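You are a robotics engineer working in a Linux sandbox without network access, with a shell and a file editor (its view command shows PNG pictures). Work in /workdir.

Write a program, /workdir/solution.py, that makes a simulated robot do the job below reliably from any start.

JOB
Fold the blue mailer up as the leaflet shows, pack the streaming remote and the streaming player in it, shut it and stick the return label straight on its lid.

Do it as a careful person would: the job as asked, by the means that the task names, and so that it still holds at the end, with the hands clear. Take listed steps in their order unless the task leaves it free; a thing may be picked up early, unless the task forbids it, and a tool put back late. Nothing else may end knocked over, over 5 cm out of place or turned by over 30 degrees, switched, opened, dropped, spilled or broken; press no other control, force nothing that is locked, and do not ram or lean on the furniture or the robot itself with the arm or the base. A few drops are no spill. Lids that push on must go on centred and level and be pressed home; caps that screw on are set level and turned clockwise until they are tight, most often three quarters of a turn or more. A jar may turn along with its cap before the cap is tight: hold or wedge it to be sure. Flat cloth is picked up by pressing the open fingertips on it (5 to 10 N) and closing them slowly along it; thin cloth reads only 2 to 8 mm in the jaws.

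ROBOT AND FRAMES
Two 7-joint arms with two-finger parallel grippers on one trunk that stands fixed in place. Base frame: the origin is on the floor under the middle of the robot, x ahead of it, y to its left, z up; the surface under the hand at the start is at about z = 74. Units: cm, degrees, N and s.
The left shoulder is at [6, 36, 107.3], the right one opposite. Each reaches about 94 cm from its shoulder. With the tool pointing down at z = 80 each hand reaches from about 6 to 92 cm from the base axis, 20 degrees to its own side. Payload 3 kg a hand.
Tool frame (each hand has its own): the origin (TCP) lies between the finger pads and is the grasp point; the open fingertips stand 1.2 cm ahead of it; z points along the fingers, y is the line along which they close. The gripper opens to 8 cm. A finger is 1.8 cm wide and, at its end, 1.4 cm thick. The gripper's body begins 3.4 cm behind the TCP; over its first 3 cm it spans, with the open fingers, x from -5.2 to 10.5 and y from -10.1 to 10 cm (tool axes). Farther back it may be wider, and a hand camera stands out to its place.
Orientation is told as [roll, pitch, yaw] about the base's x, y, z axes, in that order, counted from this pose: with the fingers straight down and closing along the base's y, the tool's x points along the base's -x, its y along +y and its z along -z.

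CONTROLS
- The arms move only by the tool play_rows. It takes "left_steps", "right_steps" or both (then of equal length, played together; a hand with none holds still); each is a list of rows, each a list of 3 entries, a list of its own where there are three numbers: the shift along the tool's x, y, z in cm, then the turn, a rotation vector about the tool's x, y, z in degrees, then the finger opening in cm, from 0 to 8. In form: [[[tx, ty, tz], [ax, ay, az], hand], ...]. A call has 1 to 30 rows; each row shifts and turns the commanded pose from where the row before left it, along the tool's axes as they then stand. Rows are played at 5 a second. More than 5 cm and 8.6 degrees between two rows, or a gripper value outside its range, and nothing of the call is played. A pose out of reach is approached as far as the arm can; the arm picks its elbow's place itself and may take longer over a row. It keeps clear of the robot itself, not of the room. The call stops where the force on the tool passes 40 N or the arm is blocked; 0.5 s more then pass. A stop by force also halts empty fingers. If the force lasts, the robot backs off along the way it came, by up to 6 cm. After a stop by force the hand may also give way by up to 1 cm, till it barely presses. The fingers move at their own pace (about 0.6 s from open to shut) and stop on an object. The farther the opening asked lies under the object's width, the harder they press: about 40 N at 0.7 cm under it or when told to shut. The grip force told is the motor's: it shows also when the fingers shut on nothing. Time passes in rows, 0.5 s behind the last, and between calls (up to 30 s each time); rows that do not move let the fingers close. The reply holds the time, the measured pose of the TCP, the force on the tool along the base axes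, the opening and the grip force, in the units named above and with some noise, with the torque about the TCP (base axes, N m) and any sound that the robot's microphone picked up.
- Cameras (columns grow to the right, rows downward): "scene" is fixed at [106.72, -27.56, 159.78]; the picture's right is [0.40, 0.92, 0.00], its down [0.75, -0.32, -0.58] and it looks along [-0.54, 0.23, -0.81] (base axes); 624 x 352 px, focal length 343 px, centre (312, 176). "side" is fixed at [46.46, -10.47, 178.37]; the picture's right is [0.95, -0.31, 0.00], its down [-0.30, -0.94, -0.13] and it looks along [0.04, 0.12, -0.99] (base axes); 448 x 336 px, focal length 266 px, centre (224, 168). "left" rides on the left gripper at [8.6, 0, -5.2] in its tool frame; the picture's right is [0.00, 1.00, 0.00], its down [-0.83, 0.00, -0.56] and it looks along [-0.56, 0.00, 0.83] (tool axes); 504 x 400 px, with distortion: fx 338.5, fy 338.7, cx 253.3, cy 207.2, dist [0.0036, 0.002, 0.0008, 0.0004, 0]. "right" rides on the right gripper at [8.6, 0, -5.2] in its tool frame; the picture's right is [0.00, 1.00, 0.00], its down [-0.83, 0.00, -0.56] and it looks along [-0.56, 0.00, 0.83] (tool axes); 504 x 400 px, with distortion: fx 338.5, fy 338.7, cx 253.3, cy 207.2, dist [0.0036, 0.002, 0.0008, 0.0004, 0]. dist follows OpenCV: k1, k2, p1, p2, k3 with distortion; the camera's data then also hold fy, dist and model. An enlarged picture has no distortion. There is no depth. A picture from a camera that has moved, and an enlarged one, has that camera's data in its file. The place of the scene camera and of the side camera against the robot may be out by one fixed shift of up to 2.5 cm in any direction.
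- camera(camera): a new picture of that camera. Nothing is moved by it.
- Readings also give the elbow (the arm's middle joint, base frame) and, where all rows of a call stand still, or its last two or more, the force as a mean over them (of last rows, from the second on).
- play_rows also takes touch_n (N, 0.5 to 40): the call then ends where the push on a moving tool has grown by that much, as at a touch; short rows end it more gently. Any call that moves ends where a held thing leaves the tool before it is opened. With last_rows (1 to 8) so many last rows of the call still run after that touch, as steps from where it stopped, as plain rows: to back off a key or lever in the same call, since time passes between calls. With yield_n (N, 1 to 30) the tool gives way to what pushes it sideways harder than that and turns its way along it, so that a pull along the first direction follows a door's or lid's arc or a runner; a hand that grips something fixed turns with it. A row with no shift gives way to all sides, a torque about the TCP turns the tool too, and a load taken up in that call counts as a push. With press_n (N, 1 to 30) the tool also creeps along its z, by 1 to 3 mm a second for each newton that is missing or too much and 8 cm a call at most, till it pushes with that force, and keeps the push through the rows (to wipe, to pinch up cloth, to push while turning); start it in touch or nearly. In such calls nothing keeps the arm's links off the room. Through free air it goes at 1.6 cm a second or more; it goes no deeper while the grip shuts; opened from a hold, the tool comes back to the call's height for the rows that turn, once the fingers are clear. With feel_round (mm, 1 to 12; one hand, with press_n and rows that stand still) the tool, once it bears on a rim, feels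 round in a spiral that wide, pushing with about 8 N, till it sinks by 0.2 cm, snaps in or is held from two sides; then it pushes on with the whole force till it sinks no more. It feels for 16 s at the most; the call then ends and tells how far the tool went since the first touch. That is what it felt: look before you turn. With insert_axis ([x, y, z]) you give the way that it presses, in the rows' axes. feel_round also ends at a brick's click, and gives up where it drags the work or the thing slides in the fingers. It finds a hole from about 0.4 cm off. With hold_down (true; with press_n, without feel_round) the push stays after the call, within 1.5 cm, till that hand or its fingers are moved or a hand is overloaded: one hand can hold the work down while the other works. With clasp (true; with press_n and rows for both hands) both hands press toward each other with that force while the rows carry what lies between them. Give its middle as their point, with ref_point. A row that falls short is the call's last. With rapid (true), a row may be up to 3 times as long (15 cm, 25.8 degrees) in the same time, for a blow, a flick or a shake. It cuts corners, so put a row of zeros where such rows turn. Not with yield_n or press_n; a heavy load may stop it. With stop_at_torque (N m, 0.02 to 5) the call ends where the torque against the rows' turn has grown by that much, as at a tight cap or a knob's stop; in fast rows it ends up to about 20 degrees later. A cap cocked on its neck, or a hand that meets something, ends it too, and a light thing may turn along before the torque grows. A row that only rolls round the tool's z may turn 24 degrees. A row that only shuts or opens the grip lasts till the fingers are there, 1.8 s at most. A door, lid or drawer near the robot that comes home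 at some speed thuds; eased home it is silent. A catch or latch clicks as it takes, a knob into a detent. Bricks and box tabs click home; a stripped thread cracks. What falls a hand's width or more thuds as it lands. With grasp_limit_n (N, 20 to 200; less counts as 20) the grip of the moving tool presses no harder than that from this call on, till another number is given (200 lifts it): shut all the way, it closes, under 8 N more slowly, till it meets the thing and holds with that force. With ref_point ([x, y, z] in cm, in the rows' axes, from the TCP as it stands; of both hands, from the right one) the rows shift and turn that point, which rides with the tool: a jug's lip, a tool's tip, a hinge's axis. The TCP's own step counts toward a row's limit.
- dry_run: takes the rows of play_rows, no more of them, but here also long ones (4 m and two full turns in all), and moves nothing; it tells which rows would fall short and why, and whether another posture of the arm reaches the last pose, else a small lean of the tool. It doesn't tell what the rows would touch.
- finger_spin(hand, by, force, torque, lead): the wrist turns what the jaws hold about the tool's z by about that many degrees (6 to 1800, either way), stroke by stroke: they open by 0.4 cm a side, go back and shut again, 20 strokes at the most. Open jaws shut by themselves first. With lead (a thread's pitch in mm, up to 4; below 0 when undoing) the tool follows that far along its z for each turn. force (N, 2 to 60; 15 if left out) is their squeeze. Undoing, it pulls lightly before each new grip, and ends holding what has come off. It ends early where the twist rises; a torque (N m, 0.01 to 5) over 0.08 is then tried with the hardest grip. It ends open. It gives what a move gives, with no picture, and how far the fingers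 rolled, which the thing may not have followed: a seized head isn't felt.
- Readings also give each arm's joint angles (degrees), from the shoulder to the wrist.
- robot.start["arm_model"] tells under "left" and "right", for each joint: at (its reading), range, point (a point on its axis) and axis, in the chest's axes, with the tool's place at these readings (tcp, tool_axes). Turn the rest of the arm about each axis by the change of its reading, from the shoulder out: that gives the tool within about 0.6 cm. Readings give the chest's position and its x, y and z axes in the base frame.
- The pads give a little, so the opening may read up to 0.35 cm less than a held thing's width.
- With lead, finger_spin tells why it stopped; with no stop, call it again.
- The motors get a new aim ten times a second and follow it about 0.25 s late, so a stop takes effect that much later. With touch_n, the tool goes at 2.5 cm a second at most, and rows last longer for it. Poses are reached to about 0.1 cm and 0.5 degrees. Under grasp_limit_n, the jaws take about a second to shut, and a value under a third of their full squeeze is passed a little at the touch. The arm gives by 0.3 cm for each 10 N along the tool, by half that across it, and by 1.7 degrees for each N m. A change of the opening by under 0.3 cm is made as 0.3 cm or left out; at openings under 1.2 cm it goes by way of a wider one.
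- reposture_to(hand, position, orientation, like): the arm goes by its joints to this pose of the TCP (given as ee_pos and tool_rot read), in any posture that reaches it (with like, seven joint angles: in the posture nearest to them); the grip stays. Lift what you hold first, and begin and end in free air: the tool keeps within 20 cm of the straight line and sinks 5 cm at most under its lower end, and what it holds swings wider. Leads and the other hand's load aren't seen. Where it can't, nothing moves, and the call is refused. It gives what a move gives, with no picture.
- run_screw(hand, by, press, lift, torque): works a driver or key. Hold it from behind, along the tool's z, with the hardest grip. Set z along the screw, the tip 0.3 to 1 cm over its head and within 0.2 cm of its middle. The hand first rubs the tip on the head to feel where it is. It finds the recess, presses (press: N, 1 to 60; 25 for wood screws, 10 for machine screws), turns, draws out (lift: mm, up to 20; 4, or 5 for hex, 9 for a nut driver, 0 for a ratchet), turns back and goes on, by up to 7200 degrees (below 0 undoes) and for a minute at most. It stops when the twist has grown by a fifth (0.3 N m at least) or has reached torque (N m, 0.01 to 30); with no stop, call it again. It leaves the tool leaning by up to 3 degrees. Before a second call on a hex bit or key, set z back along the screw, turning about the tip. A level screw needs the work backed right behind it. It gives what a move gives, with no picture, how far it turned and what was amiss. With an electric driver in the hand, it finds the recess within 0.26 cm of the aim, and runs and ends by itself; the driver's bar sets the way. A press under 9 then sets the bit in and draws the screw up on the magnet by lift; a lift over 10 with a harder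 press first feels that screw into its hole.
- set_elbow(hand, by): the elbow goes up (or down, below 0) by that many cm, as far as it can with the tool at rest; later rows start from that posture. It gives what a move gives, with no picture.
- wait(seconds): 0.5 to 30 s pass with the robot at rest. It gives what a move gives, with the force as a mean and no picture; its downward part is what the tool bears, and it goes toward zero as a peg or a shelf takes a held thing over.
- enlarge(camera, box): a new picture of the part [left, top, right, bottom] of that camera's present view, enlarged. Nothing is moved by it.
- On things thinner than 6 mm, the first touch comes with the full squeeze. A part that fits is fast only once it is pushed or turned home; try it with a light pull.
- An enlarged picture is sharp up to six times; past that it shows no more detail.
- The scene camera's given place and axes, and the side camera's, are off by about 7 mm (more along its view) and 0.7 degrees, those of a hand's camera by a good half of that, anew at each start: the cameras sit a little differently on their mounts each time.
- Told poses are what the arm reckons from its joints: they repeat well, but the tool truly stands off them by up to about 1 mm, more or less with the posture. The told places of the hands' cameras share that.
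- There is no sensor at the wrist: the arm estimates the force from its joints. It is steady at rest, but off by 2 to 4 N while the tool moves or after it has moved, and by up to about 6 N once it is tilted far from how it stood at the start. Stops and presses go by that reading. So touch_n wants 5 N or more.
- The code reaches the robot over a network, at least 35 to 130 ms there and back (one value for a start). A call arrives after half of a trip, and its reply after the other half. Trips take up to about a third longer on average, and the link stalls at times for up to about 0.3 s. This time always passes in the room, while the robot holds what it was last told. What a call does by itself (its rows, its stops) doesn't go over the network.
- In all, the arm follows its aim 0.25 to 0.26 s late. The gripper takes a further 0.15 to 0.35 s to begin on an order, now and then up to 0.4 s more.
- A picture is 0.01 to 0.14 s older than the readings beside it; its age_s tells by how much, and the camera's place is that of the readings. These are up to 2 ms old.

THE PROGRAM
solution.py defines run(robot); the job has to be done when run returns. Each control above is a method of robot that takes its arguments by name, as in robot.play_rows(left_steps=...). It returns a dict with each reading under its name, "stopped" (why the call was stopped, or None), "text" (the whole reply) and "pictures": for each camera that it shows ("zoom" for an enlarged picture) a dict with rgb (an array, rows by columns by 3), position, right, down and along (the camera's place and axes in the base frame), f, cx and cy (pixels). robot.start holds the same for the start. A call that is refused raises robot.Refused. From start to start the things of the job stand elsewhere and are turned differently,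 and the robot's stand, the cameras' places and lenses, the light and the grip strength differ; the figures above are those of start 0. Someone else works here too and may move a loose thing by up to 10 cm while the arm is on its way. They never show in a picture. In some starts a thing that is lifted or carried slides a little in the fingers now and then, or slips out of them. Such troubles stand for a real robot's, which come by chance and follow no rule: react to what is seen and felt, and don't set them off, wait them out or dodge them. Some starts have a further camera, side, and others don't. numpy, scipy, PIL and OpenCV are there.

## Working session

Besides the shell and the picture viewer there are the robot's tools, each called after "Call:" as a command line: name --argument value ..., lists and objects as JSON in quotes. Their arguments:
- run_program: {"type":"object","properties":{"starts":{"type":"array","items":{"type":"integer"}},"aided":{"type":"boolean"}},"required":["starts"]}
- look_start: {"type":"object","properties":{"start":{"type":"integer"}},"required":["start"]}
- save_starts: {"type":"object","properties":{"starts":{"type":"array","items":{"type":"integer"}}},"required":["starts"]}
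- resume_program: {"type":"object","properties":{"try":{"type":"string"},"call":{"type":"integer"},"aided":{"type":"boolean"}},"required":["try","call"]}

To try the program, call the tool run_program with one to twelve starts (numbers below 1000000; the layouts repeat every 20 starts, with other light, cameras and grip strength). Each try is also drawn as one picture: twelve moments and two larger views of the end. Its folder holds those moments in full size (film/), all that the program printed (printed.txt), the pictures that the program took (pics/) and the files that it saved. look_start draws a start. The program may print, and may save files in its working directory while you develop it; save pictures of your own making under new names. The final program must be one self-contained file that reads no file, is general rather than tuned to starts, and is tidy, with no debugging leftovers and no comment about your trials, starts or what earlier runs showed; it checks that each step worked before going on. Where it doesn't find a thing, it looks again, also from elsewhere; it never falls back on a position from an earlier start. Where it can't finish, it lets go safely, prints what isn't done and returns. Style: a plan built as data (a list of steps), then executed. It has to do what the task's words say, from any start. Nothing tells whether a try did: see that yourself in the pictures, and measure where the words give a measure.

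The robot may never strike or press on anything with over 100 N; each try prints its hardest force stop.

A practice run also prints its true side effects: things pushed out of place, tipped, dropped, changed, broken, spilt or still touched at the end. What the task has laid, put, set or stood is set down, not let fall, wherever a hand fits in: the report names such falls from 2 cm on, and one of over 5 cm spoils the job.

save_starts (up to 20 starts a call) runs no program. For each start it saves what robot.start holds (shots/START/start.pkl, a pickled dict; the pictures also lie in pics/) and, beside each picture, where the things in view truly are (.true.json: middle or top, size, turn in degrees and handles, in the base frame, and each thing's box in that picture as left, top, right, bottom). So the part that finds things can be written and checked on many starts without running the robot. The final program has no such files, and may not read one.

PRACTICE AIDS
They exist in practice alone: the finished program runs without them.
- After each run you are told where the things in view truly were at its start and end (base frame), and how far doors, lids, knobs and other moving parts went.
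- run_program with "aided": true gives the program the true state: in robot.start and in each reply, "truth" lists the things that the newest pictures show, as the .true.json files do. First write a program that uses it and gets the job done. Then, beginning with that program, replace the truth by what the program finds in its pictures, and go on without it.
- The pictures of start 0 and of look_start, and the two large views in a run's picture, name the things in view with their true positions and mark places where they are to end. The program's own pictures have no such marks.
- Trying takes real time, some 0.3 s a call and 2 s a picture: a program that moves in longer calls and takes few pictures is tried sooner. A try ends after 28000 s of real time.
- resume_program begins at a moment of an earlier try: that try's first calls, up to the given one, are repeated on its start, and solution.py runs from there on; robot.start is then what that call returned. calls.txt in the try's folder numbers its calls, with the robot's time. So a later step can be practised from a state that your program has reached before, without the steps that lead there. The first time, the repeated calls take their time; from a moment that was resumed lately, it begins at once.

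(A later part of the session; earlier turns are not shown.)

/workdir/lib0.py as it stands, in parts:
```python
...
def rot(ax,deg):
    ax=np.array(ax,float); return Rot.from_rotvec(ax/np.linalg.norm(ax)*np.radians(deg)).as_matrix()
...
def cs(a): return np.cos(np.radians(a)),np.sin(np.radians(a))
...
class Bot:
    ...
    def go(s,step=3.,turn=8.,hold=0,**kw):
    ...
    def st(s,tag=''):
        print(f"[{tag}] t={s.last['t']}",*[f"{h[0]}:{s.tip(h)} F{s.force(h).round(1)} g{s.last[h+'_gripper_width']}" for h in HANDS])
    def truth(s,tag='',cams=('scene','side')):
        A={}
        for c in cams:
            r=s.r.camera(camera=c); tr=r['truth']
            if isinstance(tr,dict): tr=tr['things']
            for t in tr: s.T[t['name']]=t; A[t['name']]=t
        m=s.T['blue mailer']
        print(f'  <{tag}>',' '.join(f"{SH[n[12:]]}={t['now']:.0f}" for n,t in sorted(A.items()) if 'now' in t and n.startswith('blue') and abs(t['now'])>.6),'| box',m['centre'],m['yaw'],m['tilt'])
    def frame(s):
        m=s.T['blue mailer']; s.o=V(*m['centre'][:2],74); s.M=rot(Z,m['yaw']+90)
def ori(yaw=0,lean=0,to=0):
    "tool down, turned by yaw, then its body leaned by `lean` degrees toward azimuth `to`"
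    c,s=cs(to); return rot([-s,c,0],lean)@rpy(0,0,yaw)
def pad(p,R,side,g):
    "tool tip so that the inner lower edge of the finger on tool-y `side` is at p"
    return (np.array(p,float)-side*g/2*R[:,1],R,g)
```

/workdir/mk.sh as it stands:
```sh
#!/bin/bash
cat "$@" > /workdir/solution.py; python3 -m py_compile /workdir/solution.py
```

Call:
run_program --starts '[12]' --aided true

```text
start 12: the program ran to its end; ended at 100 s after 87 calls; force stops 17, the hardest at 75 N; side effects: rp box back is still touched; picture: runs/010_start12/film.png
truly, at the start (base frame, cm): blue mailer middle [55.3, -5.3, 74.1], turned -87.0 degrees; streaming remote middle [47.3, 25.4, 74.8], turned -68.0 degrees; blue mailer inside top [55.7, -5.3, 74.3], turned -87.0 degrees; streaming player middle [65.1, 24.0, 74.8], turned -109.0 degrees; return label middle [59.4, -44.0, 81.5], turned -78.0 degrees; blue mailer right inner wall middle [56.2, -24.1, 74.1], turned to 0.0 degrees (shut 90.0, open 0.0); blue mailer right wall top middle [56.1, -20.9, 74.1], turned to 0.0 degrees (shut 90.0, open 0.0); blue mailer right outer wall middle [55.9, -17.6, 74.1], turned to -0.0 degrees (shut 90.0, open 0.0); blue mailer right front ear middle [47.7, -17.1, 74.1], turned to -0.0 degrees (shut 90.0, open 0.0); blue mailer right back ear middle [64.1, -16.3, 74.1], turned to 0.0 degrees (shut 90.0, open 0.0); label feeder middle [63.4, -43.1, 77.7], turned -78.0 degrees; blue mailer front wall middle [47.0, -5.8, 74.1], turned to 0.0 degrees (shut 90.0, open 0.0); blue mailer right lid wing middle [72.4, -14.8, 74.1], turned to 0.0 degrees (shut 90.0, open 0.0); blue mailer left inner wall middle [54.3, 13.5, 74.1], turned to 0.0 degrees (shut 90.0, open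 0.0); blue mailer back wall middle [63.6, -4.9, 74.1], turned to -0.0 degrees (shut 90.0, open 0.0); blue mailer left wall top middle [54.5, 10.2, 74.1], turned to 0.0 degrees (shut 90.0, open 0.0)
truly, at the end (base frame, cm): blue mailer middle [56.4, -5.4, 74.2], turned -88.0 degrees; streaming remote middle [47.3, 25.4, 74.8], turned -68.0 degrees; blue mailer inside top [56.8, -5.3, 74.3], turned -88.0 degrees; streaming player middle [65.1, 24.0, 74.8], turned -109.0 degrees; return label middle [59.4, -44.0, 81.5], turned -78.0 degrees; blue mailer back wall middle [64.7, -5.1, 74.2], turned to -0.0 degrees (shut 90.0, open 0.0); blue mailer left outer wall middle [55.9, 6.9, 74.2], turned to 0.0 degrees (shut 90.0, open 0.0); blue mailer front wall middle [48.0, -5.7, 74.2], turned to 0.0 degrees (shut 90.0, open 0.0); blue mailer left back ear middle [64.2, 6.3, 74.2], turned to 0.0 degrees (shut 90.0, open 0.0); blue mailer right front ear middle [48.6, -17.0, 74.2], turned to 0.0 degrees (shut 90.0, open 0.0); blue mailer left wall top middle [55.8, 10.2, 74.2], turned to -0.0 degrees (shut 90.0, open 0.0); blue mailer lid middle [72.9, -4.8, 74.2], turned to 0.0 degrees (shut 90.0, open 0.0); blue mailer left inner wall middle [55.7, 13.4, 74.2], turned to -0.0 degrees (shut 90.0, open 0.0); blue mailer left lid wing middle [72.6, 5.6, 74.2], turned to 0.0 degrees (shut 90.0, open 0.0); blue mailer right outer wall middle [56.8, -17.7, 74.2], turned to 0.0 degrees (shut 90.0, open 0.0); blue mailer right back ear middle [65.0, -16.4, 74.2], turned to 0.0 degrees (shut 90.0, open 0.0)
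truly, parts that move: blue mailer right inner wall turns from 90 (shut) to 0 (open) degrees: 0 at the start, 0 to 0 on the way, 0 at the end; blue mailer right wall top turns from 90 (shut) to 0 (open) degrees: 0 at the start, 0 to 0 on the way, -0 at the end; blue mailer right outer wall turns from 90 (shut) to 0 (open) degrees: -0 at the start, -0 to -0 on the way, 0 at the end; blue mailer right front ear turns from 90 (shut) to 0 (open) degrees: -0 at the start, -0 to -0 on the way, 0 at the end; blue mailer right back ear turns from 90 (shut) to 0 (open) degrees: 0 at the start, 0 to 0 on the way, 0 at the end; blue mailer front wall turns from 90 (shut) to 0 (open) degrees: 0 at the start, 0 to 0 on the way, 0 at the end; blue mailer right lid wing turns from 90 (shut) to 0 (open) degrees: 0 at the start, 0 to 0 on the way, 0 at the end; blue mailer left inner wall turns from 90 (shut) to 0 (open) degrees: 0 at the start, 0 to 0 on the way, -0 at the end
 -5.3, 74.2] -87.0 0
STOP stopped in row 4 (right hand): the force on the tool passed its limit at 40 N (the readings are from after the stop); the commanded pose is now the measured one
STOP stopped in row 3 (right hand): the force on the tool passed its limit at 70 N (the readings are from after the stop); the commanded pose is now the measured one
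  <x 15 0.35>  | box [56.0, -5.3, 74.2] -87.0 0
[x 35] t=70.8 l:[4.1  3.97 0.66] F[ 1.  -2.1  1.7] g8.01 r:[-12.89  -4.91   0.61] F[ 2.4  3.2 10.7] g0.0
STOP stopped in row 4 (right hand): the force on the tool passed its limit at 47 N (the readings are from after the stop); the commanded pose is now the measured one
STOP stopped in row 3 (right hand): the force on the tool passed its limit at 49 N (the readings are from after the stop); the commanded pose is now the measured one
  <x 35 0.15>  | box [56.1, -5.3, 74.1] -87.0 0
STOP stopped in row 4 (right hand): the force on the tool passed its limit at 72 N (the readings are from after the stop); the commanded pose is now the measured one
STOP stopped in row 3 (right hand): the force on the tool passed its limit at 53 N (the readings are from after the stop); the commanded pose is now the measured one
  <x 35 0.35>  | box [56.1, -5.3, 74.1] -87.0 0
[in 0] t=82.1 l:[4.11 3.97 0.66] F[ 0.6 -0.9  0.3] g8.01 r:[-8.29 -4.94  0.19] F[ 1.  -1.2  6.9] g8.01
STOP stopped in row 4 (right hand): the force on the tool passed its limit at 53 N (the readings are from after the stop); the commanded pose is now the measured one
  <in 0 0.15>  | box [56.2, -5.3, 74.2] -88.0 0
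STOP stopped in row 4 (right hand): the force on the tool passed its limit at 40 N (the readings are from after the stop); the commanded pose is now the measured one
  <in 0 0.35>  | box [56.2, -5.3, 74.1] -88.0 0
STOP stopped in row 5 (right hand): the force on the tool passed its limit at 40 N (the readings are from after the stop); the commanded pose is now the measured one
[out 10] t=92.6 l:[4.13 3.96 0.66] F[ 0.9 -1.4  1.6] g7.99 r:[-13.4   -5.06   0.38] F[2.2 1.8 0.4] g0.44
STOP stopped in row 4 (right hand): the force on the tool passed its limit at 47 N (the readings are from after the stop); the commanded pose is now the measured one
  <out 10 0.15>  | box [56.3, -5.4, 74.2] -88.0 0
STOP stopped in row 4 (right hand): the force on the tool passed its limit at 40 N (the readings are from after the stop); the commanded pose is now the measured one
  <out 10 0.35>  | box [56.4, -5.4, 74.2] -88.0 0
```

```bash
cd /workdir; cat > rect.py <<'E'
import cv2,pickle,numpy as np
def rectify(c,x0=20,x1=100,y0=-65,y1=55,S=3,z=74):
    U,V=np.meshgrid(np.arange(x1,x0,-1/S),np.arange(y1,y0,-1/S),indexing='ij')
    P=np.stack([U,V,U*0+z],-1)
    d=P-c['position']; zz=d@c['along']; x=c['cx']+c['f']*(d@c['right'])/zz-.5; y=c['cy']+c['f']*(d@c['down'])/zz-.5
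    return cv2.remap(c['rgb'],x.astype('f4'),y.astype('f4'),cv2.INTER_LINEAR)
if __name__=='__main__':
    ims=[]
    for i in range(20):
        d=pickle.load(open(f'shots/{i}/start.pkl','rb'))
        im=rectify(d['pictures']['scene'])
        for x in (30,40): cv2.line(im,(0,(100-x)*3),(360,(100-x)*3),(255,0,0),1)
        cv2.putText(im,str(i),(5,20),0,.7,(255,255,0),2); ims.append(im)
    cv2.imwrite('v/a.png',np.vstack([np.hstack(ims[k*4:k*4+4]) for k in range(5)])[...,::-1])
E
python3 rect.py
```

```text
(no output)
```

View /workdir/v/a.png

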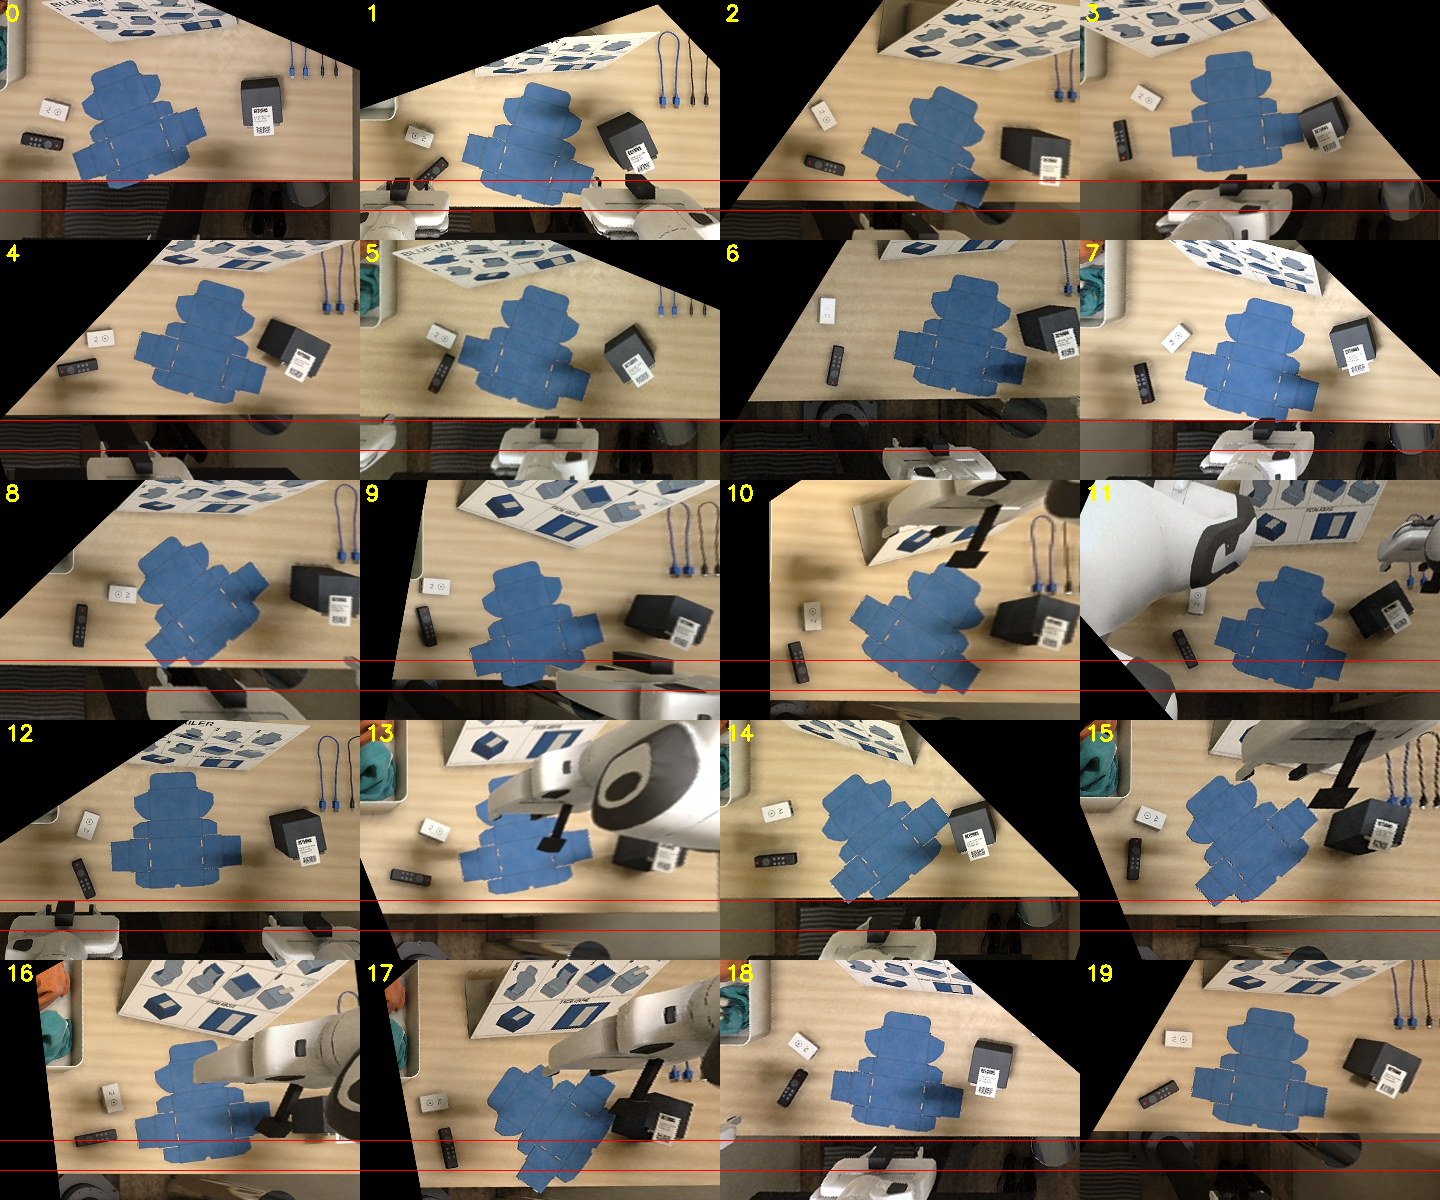

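```bash
cd /workdir; cat >> lib0.py <<'E'
_f=open('log.txt','w')
import builtins
def print(*a,**k): builtins.print(*a,**k,file=_f,flush=True)
E
cat > e1.py <<'E'
def run(robot):
    b=Bot(robot)
    b.go(left=([55,30,105],ori(),0),right=([50,-35,105],ori(),0))
    b.truth('start'); b.frame()
    L=ori(-90,20,90)
    b.go(left=[([5,20,25],ori(-90),8),([4,3,8],L,8),([4,3,1.5],L,8)])
    b.go(left=([4,3,.25],L,8),step=.2,hold=3); b.st('press')
    b.o=V(44,-5,74); b.M=np.eye(3)
    b.go(left=([4,3,.25],L,8),step=.8,hold=3); b.st('dragged')
    b.truth('dragged')
    R=ori(0,35,180)
    b.go(right=[([-16,-20,20],R,0),([-14,-5,5],R,0),([-14,-5,-1.5],R,0)]); b.st('under')
    b.go(right=[([-11,-5,-1.8],R,0),([-9.5,-5,1],R,0),([-8,-5,3],R,0)],step=.5); b.st('up'); b.truth('up')
    b.go(right=[([-12,-5,3],R,0)],step=1); b.truth('released')
    for a in (70,90,110,130,150,165):
        w=[]
        for k in range(30,a+1,10 if a%10==0 else 15):
            c,s=cs(k); 
            Rk=ori(0,max(0,35-(k-30)*.6),180)
            w.append(([-5.4-4*c-1.0*s,-5,.15+4*s-1.0*c*(k<90)+(.3 if k>90 else 0)],Rk,0))
        b.go(right=w,step=.7,hold=3); b.st(a); b.truth(a)
        b.go(right=w[::-1]+[([-12,-5,3],R,0)],step=1.5,hold=2); b.truth('released')
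    robot.wait(seconds=20); b.truth('20 s')
E
./mk.sh lib0.py e1.py
```

```text
(no output)
```

Call:
run_program --starts '[12]' --aided true

```text
start 12: the program ran to its end; ended at 102 s after 55 calls; force stops 0; side effects: rp box is still touched; picture: runs/011_start12/film.png
truly, at the start (base frame, cm): blue mailer middle [55.3, -5.3, 74.1], turned -87.0 degrees; streaming remote middle [47.3, 25.4, 74.8], turned -68.0 degrees; blue mailer inside top [55.7, -5.3, 74.3], turned -87.0 degrees; streaming player middle [65.1, 24.0, 74.8], turned -109.0 degrees; return label middle [59.4, -44.0, 81.5], turned -78.0 degrees; blue mailer right inner wall middle [56.2, -24.1, 74.1], turned to 0.0 degrees (shut 90.0, open 0.0); blue mailer right wall top middle [56.1, -20.9, 74.1], turned to 0.0 degrees (shut 90.0, open 0.0); blue mailer right outer wall middle [55.9, -17.6, 74.1], turned to -0.0 degrees (shut 90.0, open 0.0); blue mailer right front ear middle [47.7, -17.1, 74.1], turned to -0.0 degrees (shut 90.0, open 0.0); blue mailer right back ear middle [64.1, -16.3, 74.1], turned to 0.0 degrees (shut 90.0, open 0.0); label feeder middle [63.4, -43.1, 77.7], turned -78.0 degrees; blue mailer front wall middle [47.0, -5.8, 74.1], turned to 0.0 degrees (shut 90.0, open 0.0); blue mailer right lid wing middle [72.4, -14.8, 74.1], turned to 0.0 degrees (shut 90.0, open 0.0); blue mailer left inner wall middle [54.3, 13.5, 74.1], turned to 0.0 degrees (shut 90.0, open 0.0); blue mailer back wall middle [63.6, -4.9, 74.1], turned to -0.0 degrees (shut 90.0, open 0.0); blue mailer left wall top middle [54.5, 10.2, 74.1], turned to 0.0 degrees (shut 90.0, open 0.0)
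truly, at the end (base frame, cm): blue mailer middle [48.7, -5.4, 74.1], turned -83.0 degrees; streaming remote middle [47.3, 25.4, 74.8], turned -68.0 degrees; blue mailer inside top [49.1, -5.3, 74.3], turned -83.0 degrees; streaming player middle [65.1, 24.0, 74.8], turned -109.0 degrees; return label middle [59.4, -44.0, 81.5], turned -78.0 degrees; blue mailer left outer wall middle [47.1, 6.8, 74.2], turned to 0.0 degrees (shut 90.0, open 0.0); blue mailer front wall middle [40.4, -6.4, 74.2], turned to 0.0 degrees (shut 90.0, open 0.0); blue mailer back wall middle [57.0, -4.3, 74.1], turned to -0.0 degrees (shut 90.0, open 0.0); blue mailer left front ear middle [39.1, 4.9, 74.2], turned to 0.0 degrees (shut 90.0, open 0.0); blue mailer left back ear middle [55.4, 6.9, 74.2], turned to 0.0 degrees (shut 90.0, open 0.0); blue mailer left wall top middle [46.7, 10.1, 74.2], turned to -0.0 degrees (shut 90.0, open 0.0); blue mailer left inner wall middle [46.3, 13.3, 74.2], turned to -0.0 degrees (shut 90.0, open 0.0); blue mailer right outer wall middle [50.2, -17.6, 74.2], turned to 0.0 degrees (shut 90.0, open 0.0); blue mailer lid middle [65.1, -3.3, 74.1], turned to 0.0 degrees (shut 90.0, open 0.0); blue mailer right front ear middle [42.0, -17.7, 74.2], turned to 0.0 degrees (shut 90.0, open 0.0); blue mailer right back ear middle [58.2, -15.6, 74.2], turned to 0.0 degrees (shut 90.0, open 0.0)
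truly, parts that move: blue mailer right inner wall turns from 90 (shut) to 0 (open) degrees: 0 at the start, 0 to 0 on the way, 0 at the end; blue mailer right wall top turns from 90 (shut) to 0 (open) degrees: 0 at the start, 0 to 0 on the way, 0 at the end; blue mailer right outer wall turns from 90 (shut) to 0 (open) degrees: -0 at the start, -0 to -0 on the way, 0 at the end; blue mailer right front ear turns from 90 (shut) to 0 (open) degrees: -0 at the start, -0 to -0 on the way, 0 at the end; blue mailer right back ear turns from 90 (shut) to 0 (open) degrees: 0 at the start, 0 to 0 on the way, 0 at the end; blue mailer front wall turns from 90 (shut) to 0 (open) degrees: 0 at the start, 0 to 0 on the way, 0 at the end; blue mailer right lid wing turns from 90 (shut) to 0 (open) degrees: 0 at the start, 0 to 0 on the way, 0 at the end; blue mailer left inner wall turns from 90 (shut) to 0 (open) degrees: 0 at the start, 0 to 0 on the way, -0 at the end
```

```bash
cd /workdir; cat > lg <<'E'
#!/bin/bash
d=$(ls -d /workdir/runs/* | tail -1); echo $d; cat $(find $d -name log.txt) | cut -c1-${1:-200}
E
chmod +x lg; ./lg
```

```text
/workdir/runs/011_start12
  <start>  | box [55.3, -5.3, 74.1] -87.0 0
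[press] t=10.6 l:[4.07 2.91 0.63] F[-0.9  1.3  8.5] g8.01 r:[ -6.91 -29.39  31.02] F[-0.6  0.8 -1.1] g0.0
[dragged] t=14.6 l:[4.3  2.9  0.63] F[2.5 0.8 8.2] g7.99 r:[  5.95 -30.02  31.01] F[-0.1  0.4 -1.1] g0.0
  <dragged>  | box [48.7, -5.4, 74.1] -83.0 0
  !! short right 32.7
[under] t=18.8 l:[4.22 2.89 0.63] F[0.8 0.8 9.3] g7.99 r:[ -7.47 -23.9   24.23] F[ 0.2  1.8 -0.3] g0.0
  !! short right 31.8
[up] t=23.2 l:[4.22 2.89 0.63] F[1.  0.8 9.1] g7.99 r:[ -0.55 -23.93  27.24] F[-0.3 -0.5 -1.3] g0.0
  <up>  | box [48.7, -5.4, 74.1] -83.0 0
  !! short right 32.4
  <released>  | box [48.7, -5.4, 74.1] -83.0 0
  !! short right 31.7
[70] t=28.7 l:[4.22 2.89 0.63] F[1.1 0.7 8.9] g7.99 r:[ -0.18 -23.92  27.7 ] F[ 1.2  1.  -1.3] g0.0
  <70>  | box [48.7, -5.4, 74.1] -83.0 0
  !! short right 32.4
  <released>  | box [48.7, -5.4, 74.1] -83.0 0
  !! short right 31.4
[90] t=36.1 l:[4.22 2.89 0.63] F[1.3 0.7 8.8] g7.99 r:[  1.22 -23.91  27.91] F[-0.1  2.  -0.7] g0.0
  <90>  | box [48.7, -5.4, 74.1] -83.0 0
  !! short right 32.5
  <released>  | box [48.7, -5.4, 74.1] -83.0 0
  !! short right 31.1
[110] t=44.8 l:[4.22 2.88 0.63] F[1.1 0.4 8.8] g7.99 r:[  2.55 -23.87  27.67] F[-0.7  1.1 -0.6] g0.0
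  <110>  | box [48.7, -5.4, 74.1] -83.0 0
  !! short right 32.5
  <released>  | box [48.7, -5.4, 74.1] -83.0 0
  !! short right 30.8
[130] t=54.6 l:[4.22 2.88 0.63] F[1.  0.6 9. ] g7.99 r:[  3.71 -23.95  26.61] F[-0.1  0.  -0.9] g0.0
  <130>  | box [48.7, -5.4, 74.1] -83.0 0
  !! short right 32.4
  <released>  | box [48.7, -5.4, 74.1] -83.0 0
  !! short right 30.5
[150] t=66.3 l:[4.22 2.88 0.63] F[1.4 0.3 8.8] g7.99 r:[  4.55 -23.88  25.25] F[-0.8  0.6 -0.6] g0.0
  <150>  | box [48.7, -5.4, 74.1] -83.0 0
  !! short right 32.4
  <released>  | box [48.7, -5.4, 74.1] -83.0 0
  !! short right 30.4
[165] t=76.6 l:[4.22 2.88 0.63] F[1.1 0.3 9. ] g7.99 r:[  4.94 -23.91  24.2 ] F[-0.3 -0.3  1.7] g0.0
  <165>  | box [48.7, -5.4, 74.1] -83.0 0
  !! short right 32.4
  <released>  | box [48.7, -5.4, 74.1] -83.0 0
  <20 s>  | box [48.7, -5.4, 74.1] -83.0 0
```

```bash
cd /workdir; cat > e1.py <<'E'
def run(robot):
    b=Bot(robot)
    b.go(left=([55,30,105],ori(),0),right=([50,-35,105],ori(),0))
    b.truth('start'); b.frame()
    L=ori(-90,20,90); R=ori(90,3,180)
    b.go(left=[([5,20,25],ori(-90),8),([4,4,8],L,8)])
    b.go(right=[pad([-16,-20,20],R,1,8),pad([-14,-5,10],R,1,8)])
    b.go(left=([4,4,1.5],L,8),right=pad([-12,-5,2],R,1,8))
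    b.go(left=([4,4,0],L,8),step=.15,hold=3); b.st('press')
    for face,lean in (('out',0),('out',4),('out',-5),('x',0),('x',15),('x',30),('in',2.2)):
        c,s=cs(lean)
        if face=='out': R=ori(90,lean,180); off=1.4*R[:,1]; g=0
        if face=='x': R=ori(0,lean,180); off=.9*R[:,0]; g=0
        if face=='in': R=ori(90,lean,180); off=-4*R[:,1]; g=8
        z0={'out':max(0,2.8*s),'x':1.8*s*.9,'in':0.06}[face]
        P=lambda u,z:(V(u,-5,z)+off,R,g)
        b.go(right=P(-12.2,3),hold=2)
        for push in (.15,.35):
            b.go(right=[P(-12.2,z0+1)],hold=1,step=1)
            b.go(right=P(-12,z0-.05),hold=2,step=.15); b.st(f'{face} {lean}')
            b.go(right=P(-11.2+push*.7,z0-.05),step=.15,hold=2); b.st('pushed')
            w=[]
            for a in (1.5,3,6,10,15):
                c,s=cs(a); w.append(P(-5.4-5.8*c+push,z0+5.8*s))
            b.go(right=w); b.truth(f'{face} {lean} {push}',('side','scene'))
            b.go(right=P(-12.2,z0+1.5))
            if b.T['blue mailer front wall']['now']>2:
                b.go(right=[P(-12.2,z0+3),P(-9,z0+3),P(-9,z0+1)],step=1); b.go(right=[P(-9,z0+.35),P(-9,z0+1)],step=.15); b.truth('flat',('side',))
E
./mk.sh lib0.py e1.py
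```

```text
(no output)
```

Call:
run_program --starts '[12]' --aided true

```text
start 12: the program ran to its end; ended at 152 s after 118 calls; force stops 6, the hardest at 40 N; side effects: rp box is still touched; picture: runs/012_start12/film.png
truly, at the start (base frame, cm): blue mailer middle [55.3, -5.3, 74.1], turned -87.0 degrees; streaming remote middle [47.3, 25.4, 74.8], turned -68.0 degrees; blue mailer inside top [55.7, -5.3, 74.3], turned -87.0 degrees; streaming player middle [65.1, 24.0, 74.8], turned -109.0 degrees; return label middle [59.4, -44.0, 81.5], turned -78.0 degrees; blue mailer right inner wall middle [56.2, -24.1, 74.1], turned to 0.0 degrees (shut 90.0, open 0.0); blue mailer right wall top middle [56.1, -20.9, 74.1], turned to 0.0 degrees (shut 90.0, open 0.0); blue mailer right outer wall middle [55.9, -17.6, 74.1], turned to -0.0 degrees (shut 90.0, open 0.0); blue mailer right front ear middle [47.7, -17.1, 74.1], turned to -0.0 degrees (shut 90.0, open 0.0); blue mailer right back ear middle [64.1, -16.3, 74.1], turned to 0.0 degrees (shut 90.0, open 0.0); label feeder middle [63.4, -43.1, 77.7], turned -78.0 degrees; blue mailer front wall middle [47.0, -5.8, 74.1], turned to 0.0 degrees (shut 90.0, open 0.0); blue mailer right lid wing middle [72.4, -14.8, 74.1], turned to 0.0 degrees (shut 90.0, open 0.0); blue mailer left inner wall middle [54.3, 13.5, 74.1], turned to 0.0 degrees (shut 90.0, open 0.0); blue mailer back wall middle [63.6, -4.9, 74.1], turned to -0.0 degrees (shut 90.0, open 0.0); blue mailer left wall top middle [54.5, 10.2, 74.1], turned to 0.0 degrees (shut 90.0, open 0.0)
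truly, at the end (base frame, cm): blue mailer middle [55.8, -5.6, 74.2], turned -86.0 degrees; streaming remote middle [47.3, 25.4, 74.8], turned -68.0 degrees; blue mailer inside top [56.2, -5.5, 74.3], turned -86.0 degrees; streaming player middle [65.1, 24.0, 74.8], turned -109.0 degrees; return label middle [59.4, -44.0, 81.5], turned -78.0 degrees; blue mailer front wall middle [47.5, -6.1, 74.2], turned to 0.2 degrees (shut 90.0, open 0.0); blue mailer back wall middle [64.1, -5.0, 74.2], turned to -0.0 degrees (shut 90.0, open 0.0); blue mailer right front ear middle [48.4, -17.5, 74.2], turned to 0.0 degrees (shut 90.0, open 0.0); blue mailer left back ear middle [63.2, 6.3, 74.2], turned to 0.0 degrees (shut 90.0, open 0.0); blue mailer left outer wall middle [54.9, 6.7, 74.2], turned to 0.0 degrees (shut 90.0, open 0.0); blue mailer left wall top middle [54.7, 10.0, 74.2], turned to -0.0 degrees (shut 90.0, open 0.0); blue mailer right outer wall middle [56.6, -17.8, 74.2], turned to 0.0 degrees (shut 90.0, open 0.0); blue mailer lid middle [72.3, -4.4, 74.2], turned to 0.0 degrees (shut 90.0, open 0.0); blue mailer left lid wing middle [71.6, 5.9, 74.2], turned to 0.0 degrees (shut 90.0, open 0.0); blue mailer right wall top middle [56.9, -21.1, 74.2], turned to -0.0 degrees (shut 90.0, open 0.0); blue mailer left inner wall middle [54.5, 13.2, 74.2], turned to -0.0 degrees (shut 90.0, open 0.0)
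truly, parts that move: blue mailer right inner wall turns from 90 (shut) to 0 (open) degrees: 0 at the start, 0 to 0 on the way, 0 at the end; blue mailer right wall top turns from 90 (shut) to 0 (open) degrees: 0 at the start, 0 to 0 on the way, -0 at the end; blue mailer right outer wall turns from 90 (shut) to 0 (open) degrees: -0 at the start, -0 to -0 on the way, 0 at the end; blue mailer right front ear turns from 90 (shut) to 0 (open) degrees: -0 at the start, -0 to -0 on the way, 0 at the end; blue mailer right back ear turns from 90 (shut) to 0 (open) degrees: 0 at the start, 0 to 0 on the way, 0 at the end; blue mailer front wall turns from 90 (shut) to 0 (open) degrees: 0 at the start, 0 to 12.2 on the way, 0.2 at the end; blue mailer right lid wing turns from 90 (shut) to 0 (open) degrees: 0 at the start, 0 to 0 on the way, 0 at the end; blue mailer left inner wall turns from 90 (shut) to 0 (open) degrees: 0 at the start, 0 to 0 on the way, -0 at the end
```

```bash
cd /workdir; ./lg | sed 's/l:.*g[0-9.]* r:/r:/'
```

```text
/workdir/runs/012_start12
  <start>  | box [55.3, -5.3, 74.1] -87.0 0
[press] t=14.6 r:[-8.16 -5.06  2.23] F[ 1.6  1.  -0.1] g7.99
[out 0] t=19.8 r:[-13.45  -5.02   0.06] F[-0.7  1.3  1.4] g0.0
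[pushed] t=22.1 r:[-12.54  -4.99   0.07] F[-3.4  0.7  2.9] g0.0
  <out 0 0.15>  | box [55.4, -5.4, 74.1] -87.0 0
[out 0] t=28.2 r:[-13.39  -5.05   0.06] F[ 0.2  2.  -0.9] g0.0
[pushed] t=30.6 r:[-12.45  -5.04   0.05] F[-3.8  3.5  2.5] g0.0
  <out 0 0.35> F=12 | box [55.5, -5.4, 74.2] -87.0 0
  <flat>  | box [55.5, -5.4, 74.1] -87.0 0
[out 4] t=43.0 r:[-13.33  -5.03   0.17] F[0.7 0.9 0.9] g0.0
[pushed] t=45.4 r:[-12.43  -5.02   0.13] F[-0.2  2.  -1.6] g0.0
  <out 4 0.15>  | box [55.5, -5.4, 74.1] -87.0 0
[out 4] t=51.5 r:[-13.34  -5.06   0.18] F[ 1.4  0.9 -0.2] g0.0
[pushed] t=53.8 r:[-12.32  -5.02   0.13] F[-0.8  1.2  0.4] g0.0
  <out 4 0.35>  | box [55.5, -5.4, 74.1] -86.0 0
[out -5] t=61.5 r:[-13.29  -5.02   0.14] F[-0.6  2.1 -0.1] g0.0
[pushed] t=63.9 r:[-12.36  -5.07   0.15] F[-0.5  0.7  1.1] g0.0
  <out -5 0.15>  | box [55.5, -5.4, 74.1] -86.0 0
[out -5] t=69.9 r:[-13.24  -5.     0.15] F[-0.5  0.8  0.4] g0.0
[pushed] t=72.3 r:[-12.23  -5.07   0.15] F[-2.5  2.1  2.8] g0.0
  <out -5 0.35> F=12 | box [55.6, -5.4, 74.2] -86.0 0
  <flat>  | box [55.6, -5.4, 74.1] -86.0 0
[x 0] t=86.8 r:[-12.79  -5.11   0.06] F[0.2 2.9 4.3] g0.0
STOP stopped in row 7 (right hand): the force on the tool passed its limit at 40 N (the readings are from after the stop); the commanded pose is now the measured one
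[pushed] t=88.7 r:[-12.11  -5.12   0.06] F[ 0.7  1.4 -0.5] g0.2
  <x 0 0.15>  | box [55.5, -5.4, 74.1] -86.0 0
[x 0] t=94.7 r:[-12.93  -4.91   0.07] F[-0.1  0.8  2.7] g0.0
STOP stopped in row 4 (right hand): the force on the tool passed its limit at 40 N (the readings are from after the stop); the commanded pose is now the measured one
[pushed] t=96.0 r:[-12.6   -4.92   0.07] F[ 1.   1.4 -0.2] g0.0
  <x 0 0.35>  | box [55.6, -5.4, 74.2] -86.0 0
[x 15] t=103.7 r:[-12.94  -5.06   0.3 ] F[0.7 0.2 5. ] g0.0
[pushed] t=106.0 r:[-12.06  -4.98   0.3 ] F[-0.8  1.8  2.6] g0.0
  <x 15 0.15>  | box [55.6, -5.5, 74.2] -86.0 0
[x 15] t=112.1 r:[-13.02  -5.02   0.31] F[1.2 1.  2.4] g0.0
STOP stopped in row 3 (right hand): the force on the tool passed its limit at 40 N (the readings are from after the stop); the commanded pose is now the measured one
[pushed] t=113.1 r:[-12.86  -5.02   0.3 ] F[ 0.6  1.4 -0.4] g0.0
  <x 15 0.35>  | box [55.7, -5.5, 74.2] -86.0 0
[x 30] t=120.8 r:[-12.76  -4.9    0.53] F[-0.   1.6  5.1] g0.0
STOP stopped in row 5 (right hand): the force on the tool passed its limit at 40 N (the readings are from after the stop); the commanded pose is now the measured one
[pushed] t=122.2 r:[-12.47  -4.99   0.56] F[-0.1  2.3 -0.7] g0.0
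STOP stopped in row 3 (right hand): the force on the tool passed its limit at 40 N (the readings are from after the stop); the commanded pose is now the measured one
  <x 30 0.15>  | box [55.7, -5.5, 74.2] -86.0 0
[x 30] t=127.7 r:[-12.8   -4.96   0.52] F[0.9 0.3 6.5] g0.0
STOP stopped in row 5 (right hand): the force on the tool passed its limit at 40 N (the readings are from after the stop); the commanded pose is now the measured one
[pushed] t=129.3 r:[-12.32  -5.01   0.53] F[ 0.7  1.5 -1.2] g0.0
  <x 30 0.35>  | box [55.7, -5.5, 74.1] -86.0 0
[in 2.2] t=138.9 r:[-8.06 -4.93  0.25] F[-1.   2.7  1.7] g8.01
[pushed] t=141.3 r:[-7.21 -4.96  0.22] F[-3.   0.8  3.1] g8.01
  <in 2.2 0.15>  | box [55.8, -5.5, 74.2] -86.0 0
[in 2.2] t=147.3 r:[-8.07 -4.91  0.25] F[1.6 0.9 1.5] g8.01
[pushed] t=149.7 r:[-7.01 -4.93  0.22] F[-1.7  0.8  2.6] g8.01
  <in 2.2 0.35>  | box [55.8, -5.6, 74.2] -86.0 0
```

```bash
cd /workdir; cat > e1.py <<'E'
def run(robot):
    b=Bot(robot)
    b.go(left=([55,30,105],ori(),0),right=([50,-35,105],ori(),0))
    b.truth('start'); b.frame()
    L=ori(-90,20,90); R=ori(90,3,0)
    b.go(left=[([5,20,25],ori(-90),8),([6,5,8],L,8)])
    off=1.4*R[:,1]
    P=lambda u,z:(V(u,-5,z)+off,R,0)
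    b.go(right=[([-16,-20,20],R,0),P(-12,10)])
    b.go(left=([6,5,1.5],L,8),right=P(-12,1))
    b.go(left=([6,5,0],L,8),right=P(-12,0.03),step=.15,hold=3); b.st('press')
    push=.3
    b.go(right=P(-11.2+push*.7,.03),step=.15,hold=1); b.st('pushed')
    w=[]
    for a in (1.5,3,6,10,15,20,30):
        c,s=cs(a); w.append(P(-5.4-5.8*c+push,5.8*s-a/60))
    b.go(right=w); b.truth('lifted')
    b.go(right=P(-13,2.4)); b.truth('released')
    b.go(right=P(-13,.3),step=.5)
    def at(k):
        c,s=cs(k)
        r=5.8 if k<25 else max(4,5.8-(k-25)/20)
        if k<=90: return P(-5.4-min(5.8,r+1)*c-.15*s,max(.3,(r-1)*s))
        return P(-5.4-r*c-.15*s,r*s+.15-.15*c)
    for a in (50,70,90,110,130,150,170):
        w=[at(k) for k in range(10,a+1,10)]
        b.go(right=w,step=.5,hold=3); b.st(a); b.truth(a)
        b.go(right=w[::-1],step=1.,hold=2); b.truth('released')
    robot.wait(seconds=20); b.truth('20 s')
E
./mk.sh lib0.py e1.py
```

```text
(no output)
```

Call:
run_program --starts '[12]' --aided true

```text
start 12: the program ran to its end; ended at 110 s after 62 calls; force stops 0; side effects: rp box is still touched; rp box back is still touched; picture: runs/013_start12/film.png
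truly, at the start (base frame, cm): blue mailer middle [55.3, -5.3, 74.1], turned -87.0 degrees; streaming remote middle [47.3, 25.4, 74.8], turned -68.0 degrees; blue mailer inside top [55.7, -5.3, 74.3], turned -87.0 degrees; streaming player middle [65.1, 24.0, 74.8], turned -109.0 degrees; return label middle [59.4, -44.0, 81.5], turned -78.0 degrees; blue mailer right inner wall middle [56.2, -24.1, 74.1], turned to 0.0 degrees (shut 90.0, open 0.0); blue mailer right wall top middle [56.1, -20.9, 74.1], turned to 0.0 degrees (shut 90.0, open 0.0); blue mailer right outer wall middle [55.9, -17.6, 74.1], turned to -0.0 degrees (shut 90.0, open 0.0); blue mailer right front ear middle [47.7, -17.1, 74.1], turned to -0.0 degrees (shut 90.0, open 0.0); blue mailer right back ear middle [64.1, -16.3, 74.1], turned to 0.0 degrees (shut 90.0, open 0.0); label feeder middle [63.4, -43.1, 77.7], turned -78.0 degrees; blue mailer front wall middle [47.0, -5.8, 74.1], turned to 0.0 degrees (shut 90.0, open 0.0); blue mailer right lid wing middle [72.4, -14.8, 74.1], turned to 0.0 degrees (shut 90.0, open 0.0); blue mailer left inner wall middle [54.3, 13.5, 74.1], turned to 0.0 degrees (shut 90.0, open 0.0); blue mailer back wall middle [63.6, -4.9, 74.1], turned to -0.0 degrees (shut 90.0, open 0.0); blue mailer left wall top middle [54.5, 10.2, 74.1], turned to 0.0 degrees (shut 90.0, open 0.0)
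truly, at the end (base frame, cm): blue mailer middle [55.7, -5.4, 74.1], turned -86.0 degrees; streaming remote middle [47.3, 25.4, 74.8], turned -68.0 degrees; blue mailer inside top [56.1, -5.4, 74.3], turned -86.0 degrees; streaming player middle [65.1, 24.0, 74.8], turned -109.0 degrees; return label middle [59.4, -44.0, 81.5], turned -78.0 degrees; blue mailer back wall middle [64.0, -4.8, 74.1], turned to -0.0 degrees (shut 90.0, open 0.0); blue mailer left back ear middle [63.1, 6.5, 74.2], turned to 0.0 degrees (shut 90.0, open 0.0); blue mailer front wall middle [47.4, -5.9, 74.2], turned to 0.0 degrees (shut 90.0, open 0.0); blue mailer right front ear middle [48.2, -17.3, 74.2], turned to -0.0 degrees (shut 90.0, open 0.0); blue mailer left outer wall middle [54.9, 6.9, 74.2], turned to 0.2 degrees (shut 90.0, open 0.0); blue mailer left lid wing middle [71.5, 6.0, 74.2], turned to 0.0 degrees (shut 90.0, open 0.0); blue mailer left wall top middle [54.6, 10.2, 74.2], turned to -0.0 degrees (shut 90.0, open 0.0); blue mailer lid middle [72.2, -4.3, 74.2], turned to 0.0 degrees (shut 90.0, open 0.0); blue mailer left inner wall middle [54.4, 13.4, 74.2], turned to -0.0 degrees (shut 90.0, open 0.0); blue mailer right outer wall middle [56.5, -17.7, 74.2], turned to 0.0 degrees (shut 90.0, open 0.0); blue mailer left front ear middle [46.7, 5.4, 74.2], turned to 0.0 degrees (shut 90.0, open 0.0)
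truly, parts that move: blue mailer right inner wall turns from 90 (shut) to 0 (open) degrees: 0 at the start, 0 to 0 on the way, 0 at the end; blue mailer right wall top turns from 90 (shut) to 0 (open) degrees: 0 at the start, 0 to 0 on the way, -0 at the end; blue mailer right outer wall turns from 90 (shut) to 0 (open) degrees: -0 at the start, -0 to -0 on the way, 0 at the end; blue mailer right front ear turns from 90 (shut) to 0 (open) degrees: -0 at the start, -0 to -0 on the way, -0 at the end; blue mailer right back ear turns from 90 (shut) to 0 (open) degrees: 0 at the start, 0 to 0 on the way, 0 at the end; blue mailer front wall turns from 90 (shut) to 0 (open) degrees: 0 at the start, 0 to 0.1 on the way, 0 at the end; blue mailer right lid wing turns from 90 (shut) to 0 (open) degrees: 0 at the start, 0 to 0 on the way, 0 at the end; blue mailer left inner wall turns from 90 (shut) to 0 (open) degrees: 0 at the start, 0 to 0 on the way, -0 at the end
```

```bash
cd /workdir; ./lg | sed 's/l:.*g[0-9.]* r:/r:/'
```

```text
/workdir/runs/013_start12
  <start>  | box [55.3, -5.3, 74.1] -87.0 0
[press] t=14.6 r:[-13.34  -5.06   0.14] F[1.8 0.1 1. ] g0.0
[pushed] t=16.8 r:[-12.52  -4.99   0.13] F[-4.4  0.1  2.6] g0.0
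  <lifted>  | box [55.7, -5.4, 74.1] -86.0 0
  <released>  | box [55.7, -5.4, 74.1] -86.0 0
[50] t=25.0 r:[-10.44  -5.01   2.76] F[-0.5  1.2 -1.3] g0.0
  <50>  | box [55.7, -5.4, 74.1] -86.0 0
  <released>  | box [55.7, -5.4, 74.1] -86.0 0
[70] t=31.3 r:[-8.67 -5.    2.88] F[-0.6  1.2 -0.9] g0.0
  <70>  | box [55.7, -5.4, 74.1] -86.0 0
  <released>  | box [55.7, -5.4, 74.1] -86.0 0
[90] t=39.0 r:[-6.97 -5.03  3.08] F[-0.4  1.4 -1. ] g0.0
  <90>  | box [55.7, -5.4, 74.1] -86.0 0
  <released>  | box [55.7, -5.4, 74.1] -86.0 0
[110] t=48.0 r:[-5.67 -5.03  4.06] F[-0.2  2.8 -0.5] g0.0
  <110>  | box [55.7, -5.4, 74.1] -86.0 0
  <released>  | box [55.7, -5.4, 74.1] -86.0 0
[130] t=58.5 r:[-4.47 -5.03  3.42] F[-0.3  1.1 -2.2] g0.0
  <130>  | box [55.7, -5.4, 74.1] -86.0 0
  <released>  | box [55.7, -5.4, 74.1] -86.0 0
[150] t=70.8 r:[-3.6  -5.05  2.39] F[-0.1  1.8 -0.1] g0.0
  <150>  | box [55.7, -5.4, 74.1] -86.0 0
  <released>  | box [55.7, -5.4, 74.1] -86.0 0
[170] t=84.3 r:[-3.12 -5.06  1.1 ] F[-1.8  0.7 -0.6] g0.0
  <170>  | box [55.7, -5.4, 74.1] -86.0 0
  <released>  | box [55.7, -5.4, 74.1] -86.0 0
  <20 s>  | box [55.7, -5.4, 74.1] -86.0 0
```

```bash
cd /workdir; cat >> lib0.py <<'E'
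PIV={'back wall':(5.39,0),'front wall':(-5.41,0),'left outer wall':(0,9.33),'right outer wall':(0,-9.33)}
FLAT={'left inner wall':(0,15.9),'right inner wall':(0,-15.9),'left wall top':(0,15.24),'right wall top':(0,-15.24)}
def frame(s):
    A=[(0,0)];B=[s.T['blue mailer']['centre'][:2]]
    for n,p in list(PIV.items())+list(FLAT.items()):
        t=s.T.get('blue mailer '+n)
        if t and abs(t['pivot'][2]-74.15)<.12 and t['_k']==s.k: A.append(p);B.append(t['pivot'][:2])
    A=np.array(A,float);B=np.array(B); a=A-A.mean(0);b=B-B.mean(0)
    th=np.arctan2((a[:,0]*b[:,1]-a[:,1]*b[:,0]).sum(),(a*b).sum()) if len(A)>2 else np.radians(s.T['blue mailer']['yaw']+90)
    s.M=rot(Z,np.degrees(th)); s.o=V(*(B.mean(0)-s.M[:2,:2]@A.mean(0)),74); print('  frame',s.o,round(np.degrees(th),2))
Bot.frame=frame; Bot.k=0
E
sed -i "s/        A={}/        A={}; s.k+=1/; s/for t in tr: s.T/for t in tr: t['_k']=s.k; s.T/" lib0.py
cat > e1.py <<'E'
def run(robot):
    b=Bot(robot)
    b.go(left=([55,30,105],ori(),0),right=([50,-35,105],ori(),0))
    b.truth('start'); b.frame()
    L=ori(-90,20,90); R=ori(90,0,0)
    b.go(left=[([5,20,25],ori(-90),8),([6,3,8],L,8)])
    off=1.4*R[:,1]
    P=lambda u,z:(V(u,-4,z)+off,R,0)
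    b.go(right=[([-16,-20,20],R,0),P(-12,10)])
    b.go(left=([6,3,1.5],L,8),right=P(-12,1))
    b.go(left=([6,3,-.2],L,8),step=.15,hold=3); b.st('press')
    for push in (.2,.3,.4,.5):
        b.truth(); b.frame()
        b.go(right=P(-12,1));b.go(right=P(-12,0.03),step=.15,hold=2)
        b.go(right=P(-11.2+push*.7,.03),step=.15,hold=1); b.st('pushed')
        w=[]
        for a in (1.5,3,6,10,15,20):
            c,s=cs(a); w.append(P(-5.4-5.8*c+push,5.8*s-a/60))
        b.go(right=w); b.truth('lifted'); ok=b.T['blue mailer front wall']['now']>8
        if ok: break
    else: return
    def at(k):
        c,s=cs(k)
        r=5.8 if k<25 else max(4,5.8-(k-25)/20)
        if k<=90: return P(-5.4-min(5.6,r+1)*c-.15*s,max(.3,(r-1)*s))
        return P(-5.4-r*c-.15*s,r*s+.15-.15*c)
    k0=20
    for a in (50,70,90,110,130,150,170):
        w=[at(k) for k in range(k0,a+1,10)]
        b.go(right=w,step=.5,hold=3); b.st(a); b.truth(a)
        for k0 in range(a-10,0,-10):
            b.go(right=at(k0),step=.5,hold=1)
            if (a-k0)%20==0:
                b.truth(f'back to {k0}')
                if b.T['blue mailer front wall']['now']>k0+8: break
    robot.wait(seconds=20); b.truth('20 s')
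E
./mk.sh lib0.py e1.py
```

```text
(no output)
```

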